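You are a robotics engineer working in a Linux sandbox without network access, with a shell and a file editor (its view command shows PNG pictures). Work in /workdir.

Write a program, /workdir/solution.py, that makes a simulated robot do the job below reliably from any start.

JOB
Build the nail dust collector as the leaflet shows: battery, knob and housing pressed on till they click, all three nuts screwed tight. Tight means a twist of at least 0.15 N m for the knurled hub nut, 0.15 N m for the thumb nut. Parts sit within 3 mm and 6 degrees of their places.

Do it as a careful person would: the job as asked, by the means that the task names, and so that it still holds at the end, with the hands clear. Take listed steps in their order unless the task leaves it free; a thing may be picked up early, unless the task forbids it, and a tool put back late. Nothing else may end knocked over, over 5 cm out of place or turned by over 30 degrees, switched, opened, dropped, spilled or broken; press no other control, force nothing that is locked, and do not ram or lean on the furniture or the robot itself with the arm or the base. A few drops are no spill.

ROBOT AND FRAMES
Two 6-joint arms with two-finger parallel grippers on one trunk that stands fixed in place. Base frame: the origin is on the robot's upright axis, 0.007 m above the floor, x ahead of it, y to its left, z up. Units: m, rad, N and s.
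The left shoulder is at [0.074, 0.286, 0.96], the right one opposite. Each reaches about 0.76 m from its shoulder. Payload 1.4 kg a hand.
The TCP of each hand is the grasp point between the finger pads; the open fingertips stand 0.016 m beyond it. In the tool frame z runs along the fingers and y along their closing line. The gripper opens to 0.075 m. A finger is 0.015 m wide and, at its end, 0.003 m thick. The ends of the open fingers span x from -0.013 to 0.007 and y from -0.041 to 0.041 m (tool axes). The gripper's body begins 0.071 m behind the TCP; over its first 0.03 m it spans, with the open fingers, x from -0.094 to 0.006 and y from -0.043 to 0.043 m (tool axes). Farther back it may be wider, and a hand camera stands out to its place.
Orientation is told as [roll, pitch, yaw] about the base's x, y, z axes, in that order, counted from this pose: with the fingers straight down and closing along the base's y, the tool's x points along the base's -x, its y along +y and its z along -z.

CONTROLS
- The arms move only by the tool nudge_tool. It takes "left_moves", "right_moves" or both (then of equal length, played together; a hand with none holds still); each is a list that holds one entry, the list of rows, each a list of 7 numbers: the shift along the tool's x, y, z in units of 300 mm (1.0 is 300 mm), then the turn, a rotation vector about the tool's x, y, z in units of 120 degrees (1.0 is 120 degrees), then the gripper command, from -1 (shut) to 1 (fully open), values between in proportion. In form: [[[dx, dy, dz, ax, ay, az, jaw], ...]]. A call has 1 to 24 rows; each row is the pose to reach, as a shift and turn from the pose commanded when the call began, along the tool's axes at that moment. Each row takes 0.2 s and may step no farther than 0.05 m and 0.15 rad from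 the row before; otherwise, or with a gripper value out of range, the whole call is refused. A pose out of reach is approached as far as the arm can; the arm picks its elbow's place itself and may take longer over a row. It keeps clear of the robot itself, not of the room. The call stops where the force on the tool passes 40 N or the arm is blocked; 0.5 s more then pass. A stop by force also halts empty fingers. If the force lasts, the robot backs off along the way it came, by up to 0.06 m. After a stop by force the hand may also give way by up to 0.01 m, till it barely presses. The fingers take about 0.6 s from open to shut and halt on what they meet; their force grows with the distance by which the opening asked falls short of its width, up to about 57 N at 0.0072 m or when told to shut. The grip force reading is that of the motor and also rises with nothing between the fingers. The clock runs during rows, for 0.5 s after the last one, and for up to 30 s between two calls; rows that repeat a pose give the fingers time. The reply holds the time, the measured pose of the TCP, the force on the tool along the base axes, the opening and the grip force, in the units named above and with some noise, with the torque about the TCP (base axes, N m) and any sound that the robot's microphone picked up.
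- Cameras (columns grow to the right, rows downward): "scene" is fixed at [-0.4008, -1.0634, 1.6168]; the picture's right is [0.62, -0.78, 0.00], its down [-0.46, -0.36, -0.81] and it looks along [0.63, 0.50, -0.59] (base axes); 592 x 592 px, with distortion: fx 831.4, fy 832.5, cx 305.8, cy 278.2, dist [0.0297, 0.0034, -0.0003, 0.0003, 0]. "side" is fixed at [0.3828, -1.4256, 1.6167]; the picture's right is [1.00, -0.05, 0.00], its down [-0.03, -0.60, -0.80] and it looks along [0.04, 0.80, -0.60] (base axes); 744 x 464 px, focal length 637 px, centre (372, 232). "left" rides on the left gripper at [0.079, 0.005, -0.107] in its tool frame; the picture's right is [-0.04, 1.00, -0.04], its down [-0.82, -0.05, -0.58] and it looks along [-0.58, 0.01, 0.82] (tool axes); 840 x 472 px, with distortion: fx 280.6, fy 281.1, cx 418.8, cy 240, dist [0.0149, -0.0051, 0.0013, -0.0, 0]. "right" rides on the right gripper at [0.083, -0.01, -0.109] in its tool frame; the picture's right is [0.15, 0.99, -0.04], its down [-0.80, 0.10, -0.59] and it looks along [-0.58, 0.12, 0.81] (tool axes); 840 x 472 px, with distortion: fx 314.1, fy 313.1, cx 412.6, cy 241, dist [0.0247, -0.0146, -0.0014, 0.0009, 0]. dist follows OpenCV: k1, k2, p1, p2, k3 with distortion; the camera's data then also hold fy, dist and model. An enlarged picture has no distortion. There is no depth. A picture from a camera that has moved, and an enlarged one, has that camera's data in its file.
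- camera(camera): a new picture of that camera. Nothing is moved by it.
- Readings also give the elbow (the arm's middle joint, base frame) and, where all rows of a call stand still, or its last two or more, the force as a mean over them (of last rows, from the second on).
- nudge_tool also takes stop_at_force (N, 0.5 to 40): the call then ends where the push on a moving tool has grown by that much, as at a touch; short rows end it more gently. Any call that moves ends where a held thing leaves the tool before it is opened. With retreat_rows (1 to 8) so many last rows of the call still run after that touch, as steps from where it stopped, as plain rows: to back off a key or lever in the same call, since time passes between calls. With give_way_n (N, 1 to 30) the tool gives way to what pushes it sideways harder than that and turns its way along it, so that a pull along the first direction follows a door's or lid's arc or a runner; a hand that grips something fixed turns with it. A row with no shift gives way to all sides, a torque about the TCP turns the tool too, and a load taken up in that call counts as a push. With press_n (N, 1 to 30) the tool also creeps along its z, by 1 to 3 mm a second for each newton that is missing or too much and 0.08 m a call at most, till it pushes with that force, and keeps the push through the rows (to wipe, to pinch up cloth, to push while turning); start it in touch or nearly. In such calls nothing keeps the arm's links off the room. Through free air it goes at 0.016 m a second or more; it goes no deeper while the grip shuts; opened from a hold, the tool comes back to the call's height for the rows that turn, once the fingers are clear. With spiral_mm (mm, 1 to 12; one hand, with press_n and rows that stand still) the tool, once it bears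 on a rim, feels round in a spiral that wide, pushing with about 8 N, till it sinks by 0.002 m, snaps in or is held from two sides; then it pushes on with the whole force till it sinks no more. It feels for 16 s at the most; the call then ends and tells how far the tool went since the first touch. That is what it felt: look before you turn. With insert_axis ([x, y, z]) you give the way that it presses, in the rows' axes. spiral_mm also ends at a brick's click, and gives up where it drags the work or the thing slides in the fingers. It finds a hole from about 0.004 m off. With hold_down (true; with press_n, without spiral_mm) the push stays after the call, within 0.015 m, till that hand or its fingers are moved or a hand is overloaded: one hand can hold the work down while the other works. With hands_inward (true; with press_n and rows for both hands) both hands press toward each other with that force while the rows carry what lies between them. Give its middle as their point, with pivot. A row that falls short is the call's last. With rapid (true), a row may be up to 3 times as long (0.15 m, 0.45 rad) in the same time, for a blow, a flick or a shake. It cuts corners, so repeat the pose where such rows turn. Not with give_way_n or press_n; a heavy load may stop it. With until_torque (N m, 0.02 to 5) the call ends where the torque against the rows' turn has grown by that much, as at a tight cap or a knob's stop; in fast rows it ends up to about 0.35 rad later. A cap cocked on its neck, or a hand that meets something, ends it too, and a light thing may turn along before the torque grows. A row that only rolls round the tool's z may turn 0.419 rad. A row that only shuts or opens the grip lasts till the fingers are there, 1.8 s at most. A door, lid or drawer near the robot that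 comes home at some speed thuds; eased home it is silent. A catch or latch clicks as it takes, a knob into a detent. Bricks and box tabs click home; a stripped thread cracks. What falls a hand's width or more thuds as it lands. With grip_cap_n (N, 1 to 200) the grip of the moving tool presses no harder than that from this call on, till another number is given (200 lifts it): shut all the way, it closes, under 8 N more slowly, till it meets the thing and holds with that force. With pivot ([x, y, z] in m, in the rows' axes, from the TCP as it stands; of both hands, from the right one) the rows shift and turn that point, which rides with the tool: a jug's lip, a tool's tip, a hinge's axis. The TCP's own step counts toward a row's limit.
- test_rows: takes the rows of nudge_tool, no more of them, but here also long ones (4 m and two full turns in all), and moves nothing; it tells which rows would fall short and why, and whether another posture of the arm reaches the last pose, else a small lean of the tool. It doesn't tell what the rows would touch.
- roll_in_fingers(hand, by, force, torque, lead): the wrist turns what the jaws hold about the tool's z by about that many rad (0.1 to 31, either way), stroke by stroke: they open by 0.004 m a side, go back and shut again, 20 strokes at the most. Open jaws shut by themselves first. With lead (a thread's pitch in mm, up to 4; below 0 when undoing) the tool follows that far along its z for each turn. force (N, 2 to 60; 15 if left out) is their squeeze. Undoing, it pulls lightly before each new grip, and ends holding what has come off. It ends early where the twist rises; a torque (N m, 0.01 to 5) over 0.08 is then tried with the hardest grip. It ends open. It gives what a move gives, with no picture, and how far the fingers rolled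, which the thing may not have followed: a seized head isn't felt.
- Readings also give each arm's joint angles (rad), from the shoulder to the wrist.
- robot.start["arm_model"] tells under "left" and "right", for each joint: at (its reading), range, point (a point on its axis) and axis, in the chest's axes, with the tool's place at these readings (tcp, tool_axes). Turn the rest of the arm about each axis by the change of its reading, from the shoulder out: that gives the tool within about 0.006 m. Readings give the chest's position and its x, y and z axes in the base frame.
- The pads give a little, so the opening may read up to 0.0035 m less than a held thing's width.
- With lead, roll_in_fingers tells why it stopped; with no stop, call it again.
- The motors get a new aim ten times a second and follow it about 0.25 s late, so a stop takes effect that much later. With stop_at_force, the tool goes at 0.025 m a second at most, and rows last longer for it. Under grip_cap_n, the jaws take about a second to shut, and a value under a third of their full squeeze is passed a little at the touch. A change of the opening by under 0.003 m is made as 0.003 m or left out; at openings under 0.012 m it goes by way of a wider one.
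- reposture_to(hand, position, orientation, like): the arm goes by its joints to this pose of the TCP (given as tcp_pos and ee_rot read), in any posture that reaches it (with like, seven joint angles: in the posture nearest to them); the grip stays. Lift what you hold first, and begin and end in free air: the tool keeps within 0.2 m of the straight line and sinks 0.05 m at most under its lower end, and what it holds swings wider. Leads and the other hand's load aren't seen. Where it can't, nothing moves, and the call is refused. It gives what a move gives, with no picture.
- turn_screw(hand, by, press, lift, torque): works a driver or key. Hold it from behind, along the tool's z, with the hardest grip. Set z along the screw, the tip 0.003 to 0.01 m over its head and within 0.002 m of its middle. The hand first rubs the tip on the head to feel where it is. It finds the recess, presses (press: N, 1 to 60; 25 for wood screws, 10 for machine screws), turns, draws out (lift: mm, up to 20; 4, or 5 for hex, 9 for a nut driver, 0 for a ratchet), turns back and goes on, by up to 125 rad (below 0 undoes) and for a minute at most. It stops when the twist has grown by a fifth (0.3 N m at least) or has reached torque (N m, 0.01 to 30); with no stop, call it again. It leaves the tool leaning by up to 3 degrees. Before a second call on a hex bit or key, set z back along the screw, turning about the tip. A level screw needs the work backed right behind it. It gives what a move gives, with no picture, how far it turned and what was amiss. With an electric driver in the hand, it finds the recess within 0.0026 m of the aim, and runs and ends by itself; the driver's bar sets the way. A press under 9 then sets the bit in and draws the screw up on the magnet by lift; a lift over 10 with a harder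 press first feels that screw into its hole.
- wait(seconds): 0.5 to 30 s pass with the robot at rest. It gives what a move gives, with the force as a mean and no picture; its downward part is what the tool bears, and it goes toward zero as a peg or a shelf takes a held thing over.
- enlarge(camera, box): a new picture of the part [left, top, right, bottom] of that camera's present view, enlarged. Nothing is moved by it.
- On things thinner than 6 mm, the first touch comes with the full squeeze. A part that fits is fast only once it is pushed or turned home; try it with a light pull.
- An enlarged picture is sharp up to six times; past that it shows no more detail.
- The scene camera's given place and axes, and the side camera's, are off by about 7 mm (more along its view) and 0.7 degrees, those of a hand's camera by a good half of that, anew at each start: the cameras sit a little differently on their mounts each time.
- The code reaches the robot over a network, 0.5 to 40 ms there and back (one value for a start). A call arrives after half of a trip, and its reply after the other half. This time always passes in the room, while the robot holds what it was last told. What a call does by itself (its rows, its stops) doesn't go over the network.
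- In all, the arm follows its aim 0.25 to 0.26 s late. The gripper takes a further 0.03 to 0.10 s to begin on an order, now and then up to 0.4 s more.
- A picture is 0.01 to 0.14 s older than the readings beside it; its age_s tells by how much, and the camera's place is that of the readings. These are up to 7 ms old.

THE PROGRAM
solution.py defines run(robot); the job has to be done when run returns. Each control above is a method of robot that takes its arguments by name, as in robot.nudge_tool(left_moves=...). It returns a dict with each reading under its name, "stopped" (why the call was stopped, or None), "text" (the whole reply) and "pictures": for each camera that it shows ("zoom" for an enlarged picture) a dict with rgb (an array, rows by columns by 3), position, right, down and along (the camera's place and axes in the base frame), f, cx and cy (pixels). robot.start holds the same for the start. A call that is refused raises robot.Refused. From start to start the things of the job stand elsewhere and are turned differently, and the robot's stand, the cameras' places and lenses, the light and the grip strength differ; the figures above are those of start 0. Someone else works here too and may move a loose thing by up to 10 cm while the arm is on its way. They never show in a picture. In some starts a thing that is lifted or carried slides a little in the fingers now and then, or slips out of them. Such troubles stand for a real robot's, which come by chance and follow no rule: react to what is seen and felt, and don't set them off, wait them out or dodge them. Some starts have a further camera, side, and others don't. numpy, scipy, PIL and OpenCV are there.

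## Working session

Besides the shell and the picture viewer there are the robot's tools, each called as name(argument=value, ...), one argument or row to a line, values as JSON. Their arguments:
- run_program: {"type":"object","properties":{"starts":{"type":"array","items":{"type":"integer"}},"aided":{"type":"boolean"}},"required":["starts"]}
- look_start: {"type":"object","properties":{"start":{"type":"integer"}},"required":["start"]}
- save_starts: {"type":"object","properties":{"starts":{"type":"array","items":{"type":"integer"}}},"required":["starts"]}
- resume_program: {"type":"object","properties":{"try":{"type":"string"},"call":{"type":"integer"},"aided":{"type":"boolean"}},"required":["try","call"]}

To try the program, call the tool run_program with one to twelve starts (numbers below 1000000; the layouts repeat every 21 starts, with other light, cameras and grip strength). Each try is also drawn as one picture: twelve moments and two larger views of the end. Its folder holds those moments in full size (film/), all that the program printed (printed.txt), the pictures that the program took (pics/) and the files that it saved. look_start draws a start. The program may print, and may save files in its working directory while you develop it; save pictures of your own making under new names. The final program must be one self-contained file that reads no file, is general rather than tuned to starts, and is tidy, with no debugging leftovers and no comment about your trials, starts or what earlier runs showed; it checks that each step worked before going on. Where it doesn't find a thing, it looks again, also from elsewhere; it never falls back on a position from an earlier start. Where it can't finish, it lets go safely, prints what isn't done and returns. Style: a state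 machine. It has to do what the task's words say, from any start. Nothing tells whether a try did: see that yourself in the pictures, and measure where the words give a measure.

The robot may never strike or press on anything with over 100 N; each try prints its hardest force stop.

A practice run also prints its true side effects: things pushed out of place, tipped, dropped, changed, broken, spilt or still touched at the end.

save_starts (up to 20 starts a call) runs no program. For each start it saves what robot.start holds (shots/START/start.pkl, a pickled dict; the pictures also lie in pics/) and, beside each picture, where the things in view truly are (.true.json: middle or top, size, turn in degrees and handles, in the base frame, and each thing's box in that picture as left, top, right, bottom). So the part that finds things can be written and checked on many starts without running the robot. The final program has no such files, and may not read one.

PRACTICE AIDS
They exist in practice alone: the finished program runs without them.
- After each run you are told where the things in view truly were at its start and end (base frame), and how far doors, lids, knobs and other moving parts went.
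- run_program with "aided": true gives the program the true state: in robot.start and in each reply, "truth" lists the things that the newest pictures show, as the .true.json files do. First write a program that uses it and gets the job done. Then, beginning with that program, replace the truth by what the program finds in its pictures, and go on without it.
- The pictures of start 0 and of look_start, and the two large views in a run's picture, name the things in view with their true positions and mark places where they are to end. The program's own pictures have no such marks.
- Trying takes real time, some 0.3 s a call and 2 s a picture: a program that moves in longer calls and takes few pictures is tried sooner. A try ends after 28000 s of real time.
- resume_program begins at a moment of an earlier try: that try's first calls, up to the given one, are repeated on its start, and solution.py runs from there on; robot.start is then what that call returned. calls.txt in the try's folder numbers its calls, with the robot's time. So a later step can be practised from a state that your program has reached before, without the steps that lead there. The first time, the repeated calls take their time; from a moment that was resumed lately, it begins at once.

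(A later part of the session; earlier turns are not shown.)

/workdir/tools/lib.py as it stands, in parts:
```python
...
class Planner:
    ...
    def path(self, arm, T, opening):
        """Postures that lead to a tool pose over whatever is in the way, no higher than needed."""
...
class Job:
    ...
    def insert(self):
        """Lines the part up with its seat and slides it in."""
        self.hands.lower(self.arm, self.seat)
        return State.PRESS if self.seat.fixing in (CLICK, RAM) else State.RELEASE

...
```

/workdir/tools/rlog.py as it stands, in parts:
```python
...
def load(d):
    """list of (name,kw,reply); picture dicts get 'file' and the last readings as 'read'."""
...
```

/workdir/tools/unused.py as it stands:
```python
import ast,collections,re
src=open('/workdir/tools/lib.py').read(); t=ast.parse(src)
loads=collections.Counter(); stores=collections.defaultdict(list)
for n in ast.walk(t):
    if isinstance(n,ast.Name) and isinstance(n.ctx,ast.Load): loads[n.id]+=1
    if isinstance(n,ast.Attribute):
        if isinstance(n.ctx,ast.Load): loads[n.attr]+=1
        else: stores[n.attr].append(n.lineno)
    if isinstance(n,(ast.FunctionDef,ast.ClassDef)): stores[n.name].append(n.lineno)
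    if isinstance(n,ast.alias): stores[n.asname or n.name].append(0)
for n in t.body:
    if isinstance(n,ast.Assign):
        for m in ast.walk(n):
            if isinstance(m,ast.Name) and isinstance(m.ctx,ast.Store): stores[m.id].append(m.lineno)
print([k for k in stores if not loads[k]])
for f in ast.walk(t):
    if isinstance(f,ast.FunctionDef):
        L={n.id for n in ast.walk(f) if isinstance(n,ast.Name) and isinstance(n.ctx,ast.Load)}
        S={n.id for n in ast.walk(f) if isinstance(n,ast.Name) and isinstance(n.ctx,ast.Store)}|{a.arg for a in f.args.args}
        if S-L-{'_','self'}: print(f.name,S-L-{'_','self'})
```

run_program(
  starts=[315,324,325,326,327,328,329,330,331,332,336,342],
  aided=true,
)

```text
start 315: the program ran to its end; ended at 1856 s after 1451 calls; force stops 0; side effects: none; picture: runs/038_start315/film.png
truly, at the start (base frame, m): collector chassis middle [0.565, -0.288, 0.754], turned -107.0 degrees; fan damper middle [0.756, -0.055, 0.739], turned -82.0 degrees; fan damper middle [0.556, 0.006, 0.746], turned -6.0 degrees; fan damper middle [0.554, 0.148, 0.739], turned -147.0 degrees; fan damper middle [0.421, -0.034, 0.739], turned -46.0 degrees; fan motor middle [0.448, -0.166, 0.76], turned 7.0 degrees; impeller middle [0.632, -0.132, 0.749], turned 14.0 degrees; pleated filter middle [0.545, -0.539, 0.753], turned 84.0 degrees; top grille middle [0.481, -0.704, 0.749], turned 137.0 degrees; battery pack middle [0.378, -0.294, 0.75], turned 25.0 degrees; speed knob middle [0.327, -0.73, 0.741], turned 180.0 degrees; knurled hub nut middle [0.431, -0.337, 0.739], turned -26.0 degrees; fan housing middle [0.661, 0.008, 0.784], turned 86.0 degrees; thumb nut middle [0.334, -0.645, 0.747], turned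 -168.0 degrees; thumb nut middle [0.35, -0.396, 0.739], turned 42.0 degrees; fan board middle [0.592, -0.03, 0.737], turned -106.0 degrees
truly, at the end (base frame, m): collector chassis middle [0.479, -0.279, 0.754], turned -94.0 degrees; fan damper middle [0.517, -0.293, 0.75], turned -43.0 degrees; fan damper middle [0.522, -0.216, 0.75], turned -51.0 degrees; fan damper middle [0.439, -0.288, 0.75], turned -148.0 degrees; fan damper middle [0.445, -0.211, 0.75], turned -61.0 degrees; fan motor middle [0.481, -0.252, 0.778], turned -95.0 degrees; impeller middle [0.48, -0.252, 0.781], turned -14.0 degrees; pleated filter middle [0.48, -0.252, 0.818], turned 86.0 degrees; top grille middle [0.481, -0.252, 0.825], turned 86.0 degrees; battery pack middle [0.499, -0.346, 0.772], turned -94.0 degrees; speed knob middle [0.44, -0.342, 0.774], turned -139.0 degrees; knurled hub nut middle [0.481, -0.252, 0.796], turned 178.0 degrees; fan housing middle [0.481, -0.252, 0.788], turned 86.0 degrees; thumb nut middle [0.549, -0.257, 0.826], turned 3.0 degrees; thumb nut middle [0.412, -0.247, 0.826], turned -114.0 degrees
GRASP: the motor has slipped out of the fingers
GRASP: the right arm was stopped: stopped in row 4 (right hand): the held thing left the tool; the commanded pose is now the measured one
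CARRY: the right arm was stopped: stopped in row 13 (right hand): the held thing left the tool; the commanded pose is now the measured one
SET_DOWN: the housing is not where it was expected
CARRY: the right arm was stopped: stopped in row 9 (right hand): the held thing left the tool; the commanded pose is now the measured one
INSERT: the chassis is not where it was expected
The dust collector is built.

start 324: the program ran to its end; ended at 1609 s after 1210 calls; force stops 0; side effects: none; picture: runs/038_start324/film.png
truly, at the start (base frame, m): collector chassis middle [0.535, -0.074, 0.76], turned -88.0 degrees; fan damper middle [0.479, 0.384, 0.744], turned 44.0 degrees; fan damper middle [0.56, 0.352, 0.744], turned -161.0 degrees; fan damper middle [0.382, 0.165, 0.744], turned 59.0 degrees; fan damper middle [0.653, -0.023, 0.744], turned -109.0 degrees; fan motor middle [0.486, 0.13, 0.769], turned -22.0 degrees; impeller middle [0.642, 0.08, 0.756], turned -135.0 degrees; pleated filter middle [0.553, -0.337, 0.76], turned 95.0 degrees; top grille middle [0.525, -0.482, 0.756], turned -112.0 degrees; battery pack middle [0.432, -0.236, 0.755], turned -10.0 degrees; speed knob middle [0.438, 0.018, 0.747], turned 24.0 degrees; knurled hub nut middle [0.371, -0.264, 0.745], turned 51.0 degrees; fan housing middle [0.617, 0.244, 0.789], turned -165.0 degrees; thumb nut middle [0.437, -0.172, 0.745], turned 39.0 degrees; thumb nut middle [0.378, -0.344, 0.754], turned -86.0 degrees; fan board middle [0.556, 0.187, 0.743], turned -93.0 degrees
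truly, at the end (base frame, m): collector chassis middle [0.533, -0.068, 0.76], turned -94.0 degrees; fan damper middle [0.57, -0.082, 0.756], turned -42.0 degrees; fan damper middle [0.495, -0.076, 0.756], turned -160.0 degrees; fan damper middle [0.501, -0.002, 0.756], turned 18.0 degrees; fan damper middle [0.575, -0.007, 0.756], turned -86.0 degrees; fan motor middle [0.535, -0.042, 0.783], turned -94.0 degrees; impeller middle [0.534, -0.042, 0.786], turned -169.0 degrees; pleated filter middle [0.535, -0.043, 0.821], turned 86.0 degrees; top grille middle [0.534, -0.043, 0.828], turned -94.0 degrees; battery pack middle [0.553, -0.133, 0.777], turned 85.0 degrees; speed knob middle [0.495, -0.128, 0.779], turned 35.0 degrees; knurled hub nut middle [0.535, -0.042, 0.8], turned 132.0 degrees; fan housing middle [0.535, -0.042, 0.793], turned 86.0 degrees; thumb nut middle [0.601, -0.046, 0.829], turned 126.0 degrees; thumb nut middle [0.469, -0.037, 0.829], turned 68.0 degrees; filter board middle [0.489, -0.406, 0.743], turned -87.0 degrees
The dust collector is built.

start 325: the program ran to its end; ended at 1628 s after 1200 calls; force stops 0; side effects: none; picture: runs/038_start325/film.png
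truly, at the start (base frame, m): collector chassis middle [0.561, -0.099, 0.769], turned -79.0 degrees; fan damper middle [0.35, 0.127, 0.761], turned 117.0 degrees; fan damper middle [0.317, 0.209, 0.761], turned 166.0 degrees; fan damper middle [0.393, 0.234, 0.761], turned -152.0 degrees; fan damper middle [0.453, 0.054, 0.761], turned -109.0 degrees; fan motor middle [0.431, -0.123, 0.77], turned 92.0 degrees; impeller middle [0.497, 0.108, 0.764], turned -131.0 degrees; pleated filter middle [0.572, -0.3, 0.768], turned 41.0 degrees; top grille middle [0.681, -0.494, 0.763], turned -7.0 degrees; battery pack middle [0.429, -0.287, 0.772], turned 20.0 degrees; speed knob middle [0.734, -0.324, 0.756], turned 129.0 degrees; knurled hub nut middle [0.451, -0.603, 0.754], turned -62.0 degrees; fan housing middle [0.506, 0.247, 0.798], turned 88.0 degrees; thumb nut middle [0.544, -0.516, 0.759], turned -85.0 degrees; thumb nut middle [0.491, -0.462, 0.762], turned -76.0 degrees; fan board middle [0.464, 0.163, 0.752], turned -75.0 degrees
truly, at the end (base frame, m): collector chassis middle [0.46, -0.123, 0.769], turned -80.0 degrees; fan damper middle [0.486, -0.053, 0.765], turned 95.0 degrees; fan damper middle [0.424, -0.141, 0.765], turned 151.0 degrees; fan damper middle [0.499, -0.128, 0.765], turned 118.0 degrees; fan damper middle [0.412, -0.066, 0.765], turned -142.0 degrees; fan motor middle [0.455, -0.097, 0.792], turned 99.0 degrees; impeller middle [0.456, -0.097, 0.795], turned 173.0 degrees; pleated filter middle [0.456, -0.097, 0.832], turned 100.0 degrees; top grille middle [0.456, -0.097, 0.838], turned -81.0 degrees; battery pack middle [0.495, -0.182, 0.786], turned 99.0 degrees; speed knob middle [0.437, -0.192, 0.788], turned -163.0 degrees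; knurled hub nut middle [0.455, -0.097, 0.81], turned -136.0 degrees; fan housing middle [0.455, -0.097, 0.802], turned 100.0 degrees; thumb nut middle [0.389, -0.108, 0.84], turned -125.0 degrees; thumb nut middle [0.522, -0.086, 0.84], turned 156.0 degrees; fan board middle [0.464, 0.163, 0.752], turned -75.0 degrees
CARRY: the right arm was stopped: stopped in row 11 (right hand): the held thing left the tool; the commanded pose is now the measured one
CARRY: the right arm was stopped: stopped in row 12 (right hand): the held thing left the tool; the commanded pose is now the measured one
The dust collector is built.

start 326: the program ran to its end; ended at 1451 s after 1085 calls; force stops 0; side effects: none; picture: runs/038_start326/film.png
truly, at the start (base frame, m): collector chassis middle [0.573, -0.085, 0.758], turned -83.0 degrees; fan damper middle [0.326, 0.274, 0.75], turned -91.0 degrees; fan damper middle [0.348, 0.212, 0.75], turned 20.0 degrees; fan damper middle [0.369, 0.07, 0.75], turned -178.0 degrees; fan damper middle [0.392, 0.309, 0.75], turned -44.0 degrees; fan motor middle [0.453, 0.075, 0.768], turned 72.0 degrees; impeller middle [0.572, 0.09, 0.753], turned -117.0 degrees; pleated filter middle [0.646, -0.285, 0.757], turned 112.0 degrees; top grille middle [0.717, -0.463, 0.753], turned -113.0 degrees; battery pack middle [0.434, -0.274, 0.761], turned -158.0 degrees; speed knob middle [0.543, -0.225, 0.752], turned 124.0 degrees; knurled hub nut middle [0.466, -0.472, 0.75], turned -4.0 degrees; fan housing middle [0.551, 0.25, 0.789], turned 30.0 degrees; thumb nut middle [0.615, -0.565, 0.743], turned -5.0 degrees; thumb nut middle [0.481, -0.328, 0.751], turned 49.0 degrees; fan board middle [0.485, 0.177, 0.74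], turned -80.0 degrees
truly, at the end (base frame, m): collector chassis middle [0.47, -0.092, 0.758], turned -84.0 degrees; fan damper middle [0.432, -0.108, 0.754], turned -116.0 degrees; fan damper middle [0.503, -0.021, 0.754], turned -3.0 degrees; fan damper middle [0.424, -0.029, 0.754], turned -177.0 degrees; fan damper middle [0.511, -0.101, 0.754], turned -55.0 degrees; fan motor middle [0.467, -0.065, 0.782], turned 5.0 degrees; impeller middle [0.467, -0.065, 0.786], turned -132.0 degrees; pleated filter middle [0.467, -0.065, 0.824], turned 96.0 degrees; top grille middle [0.467, -0.065, 0.831], turned -84.0 degrees; battery pack middle [0.502, -0.157, 0.776], turned 95.0 degrees; speed knob middle [0.441, -0.163, 0.778], turned 148.0 degrees; knurled hub nut middle [0.467, -0.065, 0.801], turned -103.0 degrees; fan housing middle [0.468, -0.065, 0.793], turned -84.0 degrees; thumb nut middle [0.398, -0.072, 0.832], turned -104.0 degrees; thumb nut middle [0.537, -0.058, 0.832], turned -116.0 degrees; fan board middle [0.485, 0.177, 0.74], turned -80.0 degrees
The dust collector is built.

start 327: the program ran to its end; ended at 1377 s after 1065 calls; force stops 0; side effects: none; picture: runs/038_start327/film.png
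truly, at the start (base frame, m): collector chassis middle [0.506, -0.332, 0.764], turned -105.0 degrees; fan damper middle [0.578, 0.182, 0.748], turned 89.0 degrees; fan damper middle [0.38, -0.126, 0.756], turned 159.0 degrees; fan damper middle [0.505, 0.16, 0.748], turned 68.0 degrees; fan damper middle [0.635, -0.277, 0.748], turned 76.0 degrees; fan motor middle [0.48, -0.114, 0.774], turned -68.0 degrees; impeller middle [0.347, -0.322, 0.751], turned 152.0 degrees; pleated filter middle [0.485, -0.526, 0.763], turned -118.0 degrees; top grille middle [0.476, -0.698, 0.759], turned -53.0 degrees; battery pack middle [0.338, -0.439, 0.767], turned 86.0 degrees; speed knob middle [0.281, -0.753, 0.75], turned 86.0 degrees; knurled hub nut middle [0.302, -0.471, 0.756], turned -58.0 degrees; fan housing middle [0.561, 0.004, 0.795], turned -126.0 degrees; thumb nut middle [0.266, -0.406, 0.749], turned 59.0 degrees; thumb nut middle [0.225, -0.736, 0.749], turned -97.0 degrees; fan board middle [0.522, -0.048, 0.746], turned -103.0 degrees
truly, at the end (base frame, m): collector chassis middle [0.508, -0.331, 0.764], turned -106.0 degrees; fan damper middle [0.565, -0.278, 0.759], turned 167.0 degrees; fan damper middle [0.467, -0.332, 0.759], turned -45.0 degrees; fan damper middle [0.489, -0.255, 0.759], turned 66.0 degrees; fan motor middle [0.516, -0.305, 0.788], turned -17.0 degrees; impeller middle [0.516, -0.305, 0.791], turned 148.0 degrees; pleated filter middle [0.517, -0.305, 0.829], turned -107.0 degrees; top grille middle [0.516, -0.304, 0.836], turned 73.0 degrees; battery pack middle [0.514, -0.403, 0.783], turned -107.0 degrees; speed knob middle [0.455, -0.385, 0.784], turned 118.0 degrees; knurled hub nut middle [0.516, -0.305, 0.806], turned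 87.0 degrees; fan housing middle [0.516, -0.305, 0.799], turned -107.0 degrees; thumb nut middle [0.449, -0.284, 0.838], turned -159.0 degrees; thumb nut middle [0.583, -0.325, 0.838], turned 165.0 degrees; filter board middle [0.397, -0.586, 0.746], turned -108.0 degrees
GRASP: the right arm was stopped: stopped in row 3 (right hand): the held thing left the tool; the commanded pose is now the measured one
The dust collector is built.

start 328: the program ran to its end; ended at 1618 s after 1276 calls; force stops 0; side effects: none; picture: runs/038_start328/film.png
truly, at the start (base frame, m): collector chassis middle [0.508, -0.253, 0.755], turned -107.0 degrees; fan damper middle [0.368, 0.06, 0.738], turned 116.0 degrees; fan damper middle [0.342, -0.009, 0.738], turned -50.0 degrees; fan damper middle [0.35, -0.184, 0.738], turned 46.0 degrees; fan damper middle [0.35, -0.224, 0.738], turned 171.0 degrees; fan motor middle [0.491, -0.029, 0.765], turned -114.0 degrees; impeller middle [0.605, -0.054, 0.75], turned 140.0 degrees; pleated filter middle [0.465, -0.452, 0.754], turned 92.0 degrees; top grille middle [0.517, -0.614, 0.75], turned 58.0 degrees; battery pack middle [0.37, -0.449, 0.758], turned -41.0 degrees; speed knob middle [0.293, -0.494, 0.749], turned -56.0 degrees; knurled hub nut middle [0.259, -0.508, 0.739], turned -141.0 degrees; fan housing middle [0.6, 0.081, 0.787], turned 77.0 degrees; thumb nut middle [0.381, -0.251, 0.739], turned 160.0 degrees; thumb nut middle [0.313, -0.578, 0.748], turned 22.0 degrees; filter board middle [0.425, -0.535, 0.737], turned -89.0 degrees
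truly, at the end (base frame, m): collector chassis middle [0.508, -0.252, 0.755], turned -108.0 degrees; fan damper middle [0.544, -0.276, 0.75], turned 81.0 degrees; fan damper middle [0.465, -0.251, 0.75], turned -81.0 degrees; fan damper middle [0.491, -0.173, 0.75], turned 56.0 degrees; fan damper middle [0.569, -0.197, 0.75], turned 177.0 degrees; fan motor middle [0.517, -0.224, 0.78], turned -108.0 degrees; impeller middle [0.518, -0.225, 0.784], turned 117.0 degrees; pleated filter middle [0.518, -0.224, 0.823], turned 72.0 degrees; top grille middle [0.518, -0.225, 0.83], turned 72.0 degrees; battery pack middle [0.513, -0.326, 0.773], turned -108.0 degrees; speed knob middle [0.452, -0.307, 0.776], turned -29.0 degrees; knurled hub nut middle [0.517, -0.224, 0.799], turned -176.0 degrees; fan housing middle [0.517, -0.224, 0.791], turned 72.0 degrees; thumb nut middle [0.448, -0.202, 0.832], turned 108.0 degrees; thumb nut middle [0.586, -0.247, 0.832], turned -96.0 degrees; filter board middle [0.425, -0.535, 0.737], turned -89.0 degrees
INSERT: the impeller did not go into its seat
INSERT: the impeller did not go into its seat
The dust collector is built.

start 329: the program ran to its end; ended at 1712 s after 1346 calls; force stops 0; side effects: none; picture: runs/038_start329/film.png
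truly, at the start (base frame, m): collector chassis middle [0.577, -0.194, 0.769], turned -98.0 degrees; fan damper middle [0.539, 0.193, 0.76], turned -123.0 degrees; fan damper middle [0.479, 0.087, 0.76], turned -177.0 degrees; fan damper middle [0.409, 0.131, 0.753], turned 85.0 degrees; fan damper middle [0.433, 0.107, 0.76], turned -92.0 degrees; fan motor middle [0.454, -0.084, 0.776], turned -17.0 degrees; impeller middle [0.655, -0.006, 0.763], turned -130.0 degrees; pleated filter middle [0.616, -0.442, 0.767], turned -18.0 degrees; top grille middle [0.582, -0.598, 0.763], turned 54.0 degrees; battery pack middle [0.42, -0.322, 0.772], turned -143.0 degrees; speed knob middle [0.431, -0.2, 0.755], turned -107.0 degrees; knurled hub nut middle [0.457, -0.496, 0.76], turned 73.0 degrees; fan housing middle [0.678, 0.133, 0.8], turned -90.0 degrees; thumb nut middle [0.326, -0.537, 0.753], turned -4.0 degrees; thumb nut middle [0.362, -0.635, 0.753], turned 34.0 degrees; fan board middle [0.561, 0.081, 0.75], turned -96.0 degrees
truly, at the end (base frame, m): collector chassis middle [0.577, -0.191, 0.769], turned -101.0 degrees; fan damper middle [0.535, -0.196, 0.764], turned 133.0 degrees; fan damper middle [0.55, -0.116, 0.764], turned 152.0 degrees; fan damper middle [0.615, -0.211, 0.764], turned -1.0 degrees; fan damper middle [0.63, -0.131, 0.764], turned -93.0 degrees; fan motor middle [0.583, -0.163, 0.794], turned -12.0 degrees; impeller middle [0.583, -0.164, 0.797], turned -148.0 degrees; pleated filter middle [0.582, -0.164, 0.836], turned 79.0 degrees; top grille middle [0.583, -0.164, 0.843], turned 79.0 degrees; battery pack middle [0.59, -0.264, 0.787], turned 79.0 degrees; speed knob middle [0.528, -0.252, 0.789], turned -100.0 degrees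; knurled hub nut middle [0.583, -0.163, 0.813], turned -53.0 degrees; fan housing middle [0.583, -0.163, 0.805], turned -101.0 degrees; thumb nut middle [0.512, -0.15, 0.845], turned -101.0 degrees; thumb nut middle [0.653, -0.177, 0.845], turned -69.0 degrees; filter board middle [0.507, -0.466, 0.75], turned -96.0 degrees
GRASP: the battery has slid between the fingers
APPROACH: the damper is not where it was expected
SET_DOWN: the damper is not where it was expected
CARRY: the right arm was stopped: stopped in row 14 (right hand): the held thing left the tool; the commanded pose is now the measured one
The dust collector is built.

start 330: the program ran to its end; ended at 1392 s after 1098 calls; force stops 0; side effects: none; picture: runs/038_start330/film.png
truly, at the start (base frame, m): collector chassis middle [0.5, 0.011, 0.755], turned -85.0 degrees; fan damper middle [0.268, 0.322, 0.74], turned -145.0 degrees; fan damper middle [0.293, 0.259, 0.74], turned 142.0 degrees; fan damper middle [0.37, 0.279, 0.747], turned 82.0 degrees; fan damper middle [0.335, -0.076, 0.74], turned 82.0 degrees; fan motor middle [0.333, 0.158, 0.765], turned 108.0 degrees; impeller middle [0.519, 0.174, 0.751], turned -44.0 degrees; pleated filter middle [0.521, -0.176, 0.754], turned 35.0 degrees; top grille middle [0.583, -0.322, 0.751], turned -163.0 degrees; battery pack middle [0.379, -0.02, 0.751], turned -165.0 degrees; speed knob middle [0.338, -0.251, 0.742], turned -120.0 degrees; knurled hub nut middle [0.362, -0.45, 0.74], turned 9.0 degrees; fan housing middle [0.509, 0.329, 0.785], turned -77.0 degrees; thumb nut middle [0.379, -0.321, 0.748], turned -85.0 degrees; thumb nut middle [0.331, -0.204, 0.74], turned 41.0 degrees; fan board middle [0.45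, 0.275, 0.738], turned -90.0 degrees
truly, at the end (base frame, m): collector chassis middle [0.491, 0.009, 0.755], turned -93.0 degrees; fan damper middle [0.529, -0.005, 0.751], turned -110.0 degrees; fan damper middle [0.452, -0.001, 0.751], turned 78.0 degrees; fan damper middle [0.534, 0.072, 0.751], turned 79.0 degrees; fan damper middle [0.457, 0.077, 0.751], turned 77.0 degrees; fan motor middle [0.493, 0.036, 0.779], turned 86.0 degrees; impeller middle [0.493, 0.036, 0.783], turned -64.0 degrees; pleated filter middle [0.493, 0.035, 0.82], turned 86.0 degrees; top grille middle [0.493, 0.037, 0.826], turned -94.0 degrees; battery pack middle [0.512, -0.058, 0.773], turned 87.0 degrees; speed knob middle [0.453, -0.055, 0.775], turned -94.0 degrees; knurled hub nut middle [0.493, 0.036, 0.797], turned -2.0 degrees; fan housing middle [0.493, 0.036, 0.79], turned -94.0 degrees; thumb nut middle [0.424, 0.04, 0.828], turned -58.0 degrees; thumb nut middle [0.562, 0.032, 0.828], turned -84.0 degrees; fan board middle [0.45, 0.275, 0.738], turned -90.0 degrees
GRASP: the hand did not get to the damper
GRASP: the hand did not get to the damper
CARRY: the right arm was stopped: stopped in row 7 (right hand): the held thing left the tool; the commanded pose is now the measured one
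The dust collector is built.

start 331: the program ran to its end; ended at 1462 s after 1086 calls; force stops 0; side effects: none; picture: runs/038_start331/film.png
truly, at the start (base frame, m): collector chassis middle [0.495, -0.274, 0.76], turned -93.0 degrees; fan damper middle [0.585, -0.06, 0.751], turned 137.0 degrees; fan damper middle [0.436, 0.129, 0.751], turned -133.0 degrees; fan damper middle [0.551, 0.2, 0.743], turned -61.0 degrees; fan damper middle [0.623, -0.252, 0.743], turned -112.0 degrees; fan motor middle [0.348, -0.293, 0.761], turned -6.0 degrees; impeller middle [0.369, -0.147, 0.747], turned -97.0 degrees; pleated filter middle [0.486, -0.479, 0.759], turned 96.0 degrees; top grille middle [0.491, -0.643, 0.755], turned -12.0 degrees; battery pack middle [0.396, -0.458, 0.763], turned 155.0 degrees; speed knob middle [0.596, -0.529, 0.746], turned -9.0 degrees; knurled hub nut middle [0.27, -0.67, 0.744], turned 34.0 degrees; fan housing middle [0.627, 0.037, 0.79], turned -128.0 degrees; thumb nut middle [0.273, -0.516, 0.744], turned 28.0 degrees; thumb nut middle [0.38, -0.585, 0.752], turned 145.0 degrees; filter board middle [0.428, -0.559, 0.742], turned -90.0 degrees
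truly, at the end (base frame, m): collector chassis middle [0.496, -0.273, 0.76], turned -94.0 degrees; fan damper middle [0.541, -0.209, 0.755], turned 108.0 degrees; fan damper middle [0.456, -0.283, 0.755], turned -134.0 degrees; fan damper middle [0.535, -0.288, 0.755], turned -132.0 degrees; fan damper middle [0.462, -0.203, 0.755], turned -102.0 degrees; fan motor middle [0.498, -0.246, 0.784], turned -5.0 degrees; impeller middle [0.498, -0.246, 0.787], turned -111.0 degrees; pleated filter middle [0.498, -0.245, 0.825], turned 86.0 degrees; top grille middle [0.499, -0.246, 0.832], turned 86.0 degrees; battery pack middle [0.517, -0.342, 0.777], turned -94.0 degrees; speed knob middle [0.456, -0.338, 0.78], turned 12.0 degrees; knurled hub nut middle [0.498, -0.246, 0.802], turned -132.0 degrees; fan housing middle [0.498, -0.246, 0.794], turned -94.0 degrees; thumb nut middle [0.428, -0.241, 0.833], turned 54.0 degrees; thumb nut middle [0.568, -0.25, 0.833], turned -145.0 degrees; filter board middle [0.428, -0.559, 0.742], turned -90.0 degrees
The dust collector is built.

start 332: the program ran to its end; ended at 1536 s after 1237 calls; force stops 0; side effects: none; picture: runs/038_start332/film.png
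truly, at the start (base frame, m): collector chassis middle [0.528, -0.163, 0.766], turned -99.0 degrees; fan damper middle [0.54, 0.29, 0.751], turned 127.0 degrees; fan damper middle [0.386, -0.092, 0.751], turned -157.0 degrees; fan damper middle [0.496, 0.32, 0.751], turned -36.0 degrees; fan damper middle [0.385, 0.301, 0.751], turned -152.0 degrees; fan motor middle [0.42, 0.17, 0.775], turned -121.0 degrees; impeller middle [0.626, 0.011, 0.762], turned 117.0 degrees; pleated filter middle [0.566, -0.361, 0.765], turned -77.0 degrees; top grille middle [0.622, -0.549, 0.762], turned 5.0 degrees; battery pack middle [0.416, -0.429, 0.769], turned 95.0 degrees; speed knob middle [0.367, -0.186, 0.753], turned -93.0 degrees; knurled hub nut middle [0.409, -0.135, 0.751], turned 151.0 degrees; fan housing middle [0.63, 0.157, 0.796], turned 102.0 degrees; thumb nut middle [0.353, -0.64, 0.752], turned -115.0 degrees; thumb nut middle [0.564, -0.654, 0.752], turned -88.0 degrees; filter board middle [0.499, -0.443, 0.749], turned -86.0 degrees
truly, at the end (base frame, m): collector chassis middle [0.529, -0.166, 0.766], turned -97.0 degrees; fan damper middle [0.574, -0.106, 0.762], turned 89.0 degrees; fan damper middle [0.499, -0.097, 0.762], turned -142.0 degrees; fan damper middle [0.565, -0.182, 0.762], turned -78.0 degrees; fan damper middle [0.49, -0.173, 0.762], turned -180.0 degrees; fan motor middle [0.532, -0.139, 0.79], turned 172.0 degrees; impeller middle [0.532, -0.139, 0.793], turned 111.0 degrees; pleated filter middle [0.532, -0.14, 0.829], turned -97.0 degrees; top grille middle [0.531, -0.138, 0.836], turned 83.0 degrees; battery pack middle [0.546, -0.233, 0.784], turned -96.0 degrees; speed knob middle [0.487, -0.226, 0.786], turned -85.0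 degrees; knurled hub nut middle [0.532, -0.139, 0.807], turned -159.0 degrees; fan housing middle [0.532, -0.139, 0.8], turned 83.0 degrees; thumb nut middle [0.465, -0.132, 0.837], turned -23.0 degrees; thumb nut middle [0.599, -0.147, 0.837], turned 0.0 degrees; filter board middle [0.499, -0.443, 0.749], turned -86.0 degrees
CARRY: the right arm was stopped: stopped in row 5 (right hand): the held thing left the tool; the commanded pose is now the measured one
The dust collector is built.

start 336: the program ran to its end; ended at 1620 s after 1272 calls; force stops 0; side effects: none; picture: runs/038_start336/film.png
truly, at the start (base frame, m): collector chassis middle [0.565, -0.288, 0.754], turned -107.0 degrees; fan damper middle [0.756, -0.055, 0.739], turned -82.0 degrees; fan damper middle [0.556, 0.006, 0.746], turned -6.0 degrees; fan damper middle [0.554, 0.148, 0.739], turned -147.0 degrees; fan damper middle [0.421, -0.034, 0.739], turned -46.0 degrees; fan motor middle [0.448, -0.166, 0.76], turned 7.0 degrees; impeller middle [0.632, -0.132, 0.749], turned 14.0 degrees; pleated filter middle [0.545, -0.539, 0.753], turned 84.0 degrees; top grille middle [0.481, -0.704, 0.749], turned 137.0 degrees; battery pack middle [0.378, -0.294, 0.75], turned 25.0 degrees; speed knob middle [0.327, -0.73, 0.741], turned 180.0 degrees; knurled hub nut middle [0.431, -0.337, 0.739], turned -26.0 degrees; fan housing middle [0.661, 0.008, 0.784], turned 86.0 degrees; thumb nut middle [0.334, -0.645, 0.747], turned -168.0 degrees; thumb nut middle [0.35, -0.396, 0.739], turned 42.0 degrees; fan board middle [0.592, -0.03, 0.737], turned -106.0 degrees
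truly, at the end (base frame, m): collector chassis middle [0.486, -0.284, 0.754], turned -98.0 degrees; fan damper middle [0.522, -0.301, 0.75], turned -91.0 degrees; fan damper middle [0.533, -0.224, 0.75], turned -63.0 degrees; fan damper middle [0.445, -0.29, 0.75], turned -137.0 degrees; fan damper middle [0.457, -0.213, 0.75], turned -60.0 degrees; fan motor middle [0.489, -0.257, 0.778], turned -9.0 degrees; impeller middle [0.49, -0.257, 0.781], turned 5.0 degrees; pleated filter middle [0.49, -0.258, 0.818], turned 82.0 degrees; top grille middle [0.489, -0.258, 0.825], turned 82.0 degrees; battery pack middle [0.501, -0.352, 0.772], turned 81.0 degrees; speed knob middle [0.442, -0.344, 0.774], turned 139.0 degrees; knurled hub nut middle [0.489, -0.257, 0.796], turned 176.0 degrees; fan housing middle [0.489, -0.257, 0.788], turned 82.0 degrees; thumb nut middle [0.557, -0.267, 0.826], turned 69.0 degrees; thumb nut middle [0.422, -0.248, 0.826], turned -113.0 degrees
The dust collector is built.

start 342: the program ran to its end; ended at 1422 s after 1158 calls; force stops 0; side effects: none; picture: runs/038_start342/film.png
truly, at the start (base frame, m): collector chassis middle [0.532, -0.125, 0.77], turned -98.0 degrees; fan damper middle [0.38, 0.163, 0.755], turned 85.0 degrees; fan damper middle [0.384, -0.053, 0.755], turned -6.0 degrees; fan damper middle [0.374, 0.051, 0.755], turned -103.0 degrees; fan damper middle [0.521, 0.157, 0.762], turned 175.0 degrees; fan motor middle [0.525, 0.05, 0.779], turned -22.0 degrees; impeller middle [0.639, 0.056, 0.766], turned -129.0 degrees; pleated filter middle [0.59, -0.342, 0.769], turned 145.0 degrees; top grille middle [0.534, -0.486, 0.766], turned 111.0 degrees; battery pack middle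 [0.373, -0.342, 0.773], turned 171.0 degrees; speed knob middle [0.401, -0.121, 0.757], turned -21.0 degrees; knurled hub nut middle [0.405, -0.585, 0.755], turned 179.0 degrees; fan housing middle [0.684, 0.187, 0.799], turned -161.0 degrees; thumb nut middle [0.455, -0.37, 0.763], turned -72.0 degrees; thumb nut middle [0.428, -0.204, 0.756], turned -178.0 degrees; fan board middle [0.563, 0.141, 0.753], turned -98.0 degrees
truly, at the end (base frame, m): collector chassis middle [0.522, -0.108, 0.77], turned -111.0 degrees; fan damper middle [0.553, -0.132, 0.766], turned -15.0 degrees; fan damper middle [0.509, -0.036, 0.766], turned 1.0 degrees; fan damper middle [0.579, -0.062, 0.766], turned -123.0 degrees; fan damper middle [0.483, -0.105, 0.766], turned 123.0 degrees; fan motor middle [0.531, -0.084, 0.793], turned -21.0 degrees; impeller middle [0.531, -0.084, 0.796], turned 173.0 degrees; pleated filter middle [0.531, -0.084, 0.832], turned -110.0 degrees; top grille middle [0.531, -0.084, 0.838], turned 70.0 degrees; battery pack middle [0.522, -0.176, 0.787], turned -111.0 degrees; speed knob middle [0.468, -0.156, 0.789], turned -28.0 degrees; knurled hub nut middle [0.531, -0.084, 0.81], turned 171.0 degrees; fan housing middle [0.531, -0.084, 0.803], turned -110.0 degrees; thumb nut middle [0.593, -0.107, 0.84], turned -170.0 degrees; thumb nut middle [0.469, -0.061, 0.84], turned 115.0 degrees; filter board middle [0.512, -0.393, 0.753], turned -94.0 degrees
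The dust collector is built.
```

```bash
cd /workdir && export OMP_NUM_THREADS=1 && python - <<'EOF'
import sys; sys.path.insert(0,'tools')
import rlog, numpy as np
L=rlog.load('038_start327')
last=None
for i,(n,k,r) in enumerate(L):
    T=r.get('truth') or []
    d=[t for t in T if t['name']=='fan damper']; c=[t for t in T if 'chassis' in t['name']]
    if len(d)==4 and c: last=(i,[t['centre'] for t in d],c[0]['centre'],[t['name'] for t in T])
print(len(L),last)
EOF
./sm 038 8 | cut -c1-230; python tools/unused.py
```

```text
1066 (1065, [[0.543, -0.354, 0.759], [0.565, -0.278, 0.759], [0.467, -0.332, 0.759], [0.489, -0.255, 0.759]], [0.508, -0.331, 0.764], ['collector chassis', 'fan damper', 'fan damper', 'fan damper', 'fan damper', 'fan motor', 'impeller', 'pleated filter', 'top grille', 'battery pack', 'speed knob', 'knurled hub nut', 'fan housing', 'thumb nut', 'thumb nut', 'filter board'])
038_start315 L0 [1451 p478 1856s] END 15 15  0.971 cpu 247 real 3689 ! motR~ nutR~ ! chaR~ knoR batR~ ! batR~ batR~ batR damR damL~ damR damL~ damR impR~ houR~ houR~ damR~ damR motR impR nutR houR~ ! houR griR griR~ ! filR griR ! 
   [51 p39 44s] grasp the motor has slipped out of the fingers
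   [119 p61 114s] grasp the right arm was stopped: stopped in row 4 (right hand): the held thing left the tool; the commanded pose is now the mea
   [211 p97 220s] carry the right arm was stopped: stopped in row 13 (right hand): the held thing left the tool; the commanded pose is now the me
   [835 p300 1016s] set_down the housing is not where it was expected
   [971 p364 1161s] carry the right arm was stopped: stopped in row 9 (right hand): the held thing left the tool; the commanded pose is now the m
   [1025 p390 1228s] insert the chassis is not where it was expected
038_start324 L9 [1210 p358 1609s] END 15 15  0.937 cpu 127 real 3814 knoR batR~ batR damR~ damL damR damL~ damR damL~ damR motL impL nutR houL griR griR~ filR griR nutR nutR
038_start325 L10 [1200 p364 1628s] END 15 15  0.946 cpu 150 real 3441 motR~ chaR~ filR~ knoR~ knoR batR~ batR damL damR damL~ damR damL~ damR motR impL nutR filR~ ! houL griR~ griR griR~ ! filR griR nutR nutR~ nutR
   [640 p227 778s] carry the right arm was stopped: stopped in row 11 (right hand): the held thing left the tool; the commanded pose is now the m
   [735 p266 897s] carry the right arm was stopped: stopped in row 12 (right hand): the held thing left the tool; the commanded pose is now the m
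038_start326 L11 [1085 p342 1451s] END 15 15  0.989 cpu 125 real 3242 motL~ chaR~ knoR batR~ batR damR damL damL damL motL impL nutR houL griR~ griR griR~ filR griR nutR nutR~ nutR
038_start327 L12 [1065 p336 1377s] END 15 15  0.988 cpu 116 real 3205 knoR batR~ batR damR damR damL~ damR damL~ damR motR impR ! nutR houR griR griR~ filR griR nutR nutR
   [414 p176 438s] grasp the right arm was stopped: stopped in row 3 (right hand): the held thing left the tool; the commanded pose is now the me
038_start328 L13 [1276 p413 1618s] END 15 15  1.023 cpu 142 real 3909 knoR batR~ batR damR damR damR damR motR impR ! impR ! impR~ impR nutR houL~ houR griR griR~ filR griR nutR nutR
   [394 p179 381s] insert the impeller did not go into its seat
   [479 p220 449s] insert the impeller did not go into its seat
038_start329 L14 [1346 p421 1712s] END 15 15  1.012 cpu 160 real 3414 knoR ! batR~ batR~ batR damR damR damL~ damR ! damL~ ! damR motR impR~ impR nutR houL~ houR griR~ griR griR~ ! filR~ filR griR nutR nutR
   [91 p56 85s] grasp the battery has slid between the fingers
   [326 p137 354s] approach the damper is not where it was expected
   [350 p149 382s] set_down the damper is not where it was expected
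   [821 p296 968s] carry the right arm was stopped: stopped in row 14 (right hand): the held thing left the tool; the commanded pose is now the m
038_start330 L15 [1098 p356 1392s] END 15 15  0.973 cpu 132 real 2826 knoR batL~ batR damL damL ! ! damL~ damL damL motL impL nutR houL griR griR~ filR griL nutL nutR ! nutR~ nutL
   [210 p101 214s] grasp the hand did not get to the damper
   [221 p104 230s] grasp the hand did not get to the damper
   [878 p304 1071s] carry the right arm was stopped: stopped in row 7 (right hand): the held thing left the tool; the commanded pose is now the m
038_start331 L16 [1086 p328 1462s] END 15 15  0.985 cpu 116 real 3026 knoR batR~ batR damR damR damL~ damR damL~ damR motR impR nutR houL~ houR griR griR~ filR griR nutR nutR
038_start332 L17 [1237 p416 1536s] END 15 15  0.948 cpu 145 real 3351 knoR batR~ batR damR damL~ damR damL~ damR damL~ damR motR impR~ impR nutR houL~ houR griR griR~ filR griR ! griR nutR nutR
   [754 p280 869s] carry the right arm was stopped: stopped in row 5 (right hand): the held thing left the tool; the commanded pose is now the me
038_start336 L0 [1272 p396 1620s] END 15 15  0.968 cpu 140 real 3688 motR~ nutR~ chaR~ knoR batR~ batR damR damL~ damR damL~ damR impR~ houR~ houR~ damR~ damR motR impR nutR houL~ houR griR griR~ filR griR nutR nutR
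038_start342 L6 [1158 p371 1422s] END 15 15  0.936 cpu 123 real 2972 knoR batR~ batR damR damL~ damR damL~ damR damR motR impL~ impR nutR houL~ houR griR griR~ filR griR nutR nutR
['__bool__', 'survey', 'choose', 'uncover', 'approach', 'set_down', 'insert', 'release', 'check', 'screw', 'recover', 'give_up', 'finish', 'left', '_']
```

```bash
cd /workdir && ./b && cmp solution.py tools/lib.py && grep -nE "open\(|truth|pickle|import " solution.py; grep -n "#" solution.py | grep -v -- "-----" | cut -c1-170; head -20 solution.py
```

```text
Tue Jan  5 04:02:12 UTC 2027
7:import collections
8:import enum
9:import functools
10:import itertools
11:import math
13:import cv2
14:import numpy as np
15:from scipy import ndimage, optimize
821:    """An arm's readings and commands. T is where its tool is believed to be in truth."""
339:# Sections of a finger: z, front x, back x, and its inner and outer face counted from the opening.
1412:        if breadth < 0.1 * length:  # A sheet seen edge on would match any straight edge.
1507:CARE = 5.0  # An awkward hand counts more at a seat: it sees the seat badly, and a push bends its wrist.
1874:# Where a hand looks over the table from: swing inwards (degrees), reach and height (m), and tilt (degrees).
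1886:    # The twist (N m) that is read of a tight nut, the wrist's own friction included, and that which ends a fast stroke.
1889:    # Where to try again, along and across the camera's view. Along it, a thing that catches too low seems too far off.
"""Builds the nail dust collector with two soft arms and their hand cameras.

The parts are found by fitting their outlines to pictures. Every sighting goes into one filter, which also learns how
far the arms' readings are off, so that a held part can be steered into its seat by sight. The job itself is the
state machine at the end of this file.
"""
import collections
import enum
import functools
import itertools
import math

import cv2
import numpy as np
from scipy import ndimage, optimize

MM = 1e-3
DEG = math.pi / 180
UP = np.array([0.0, 0.0, 1.0])
```

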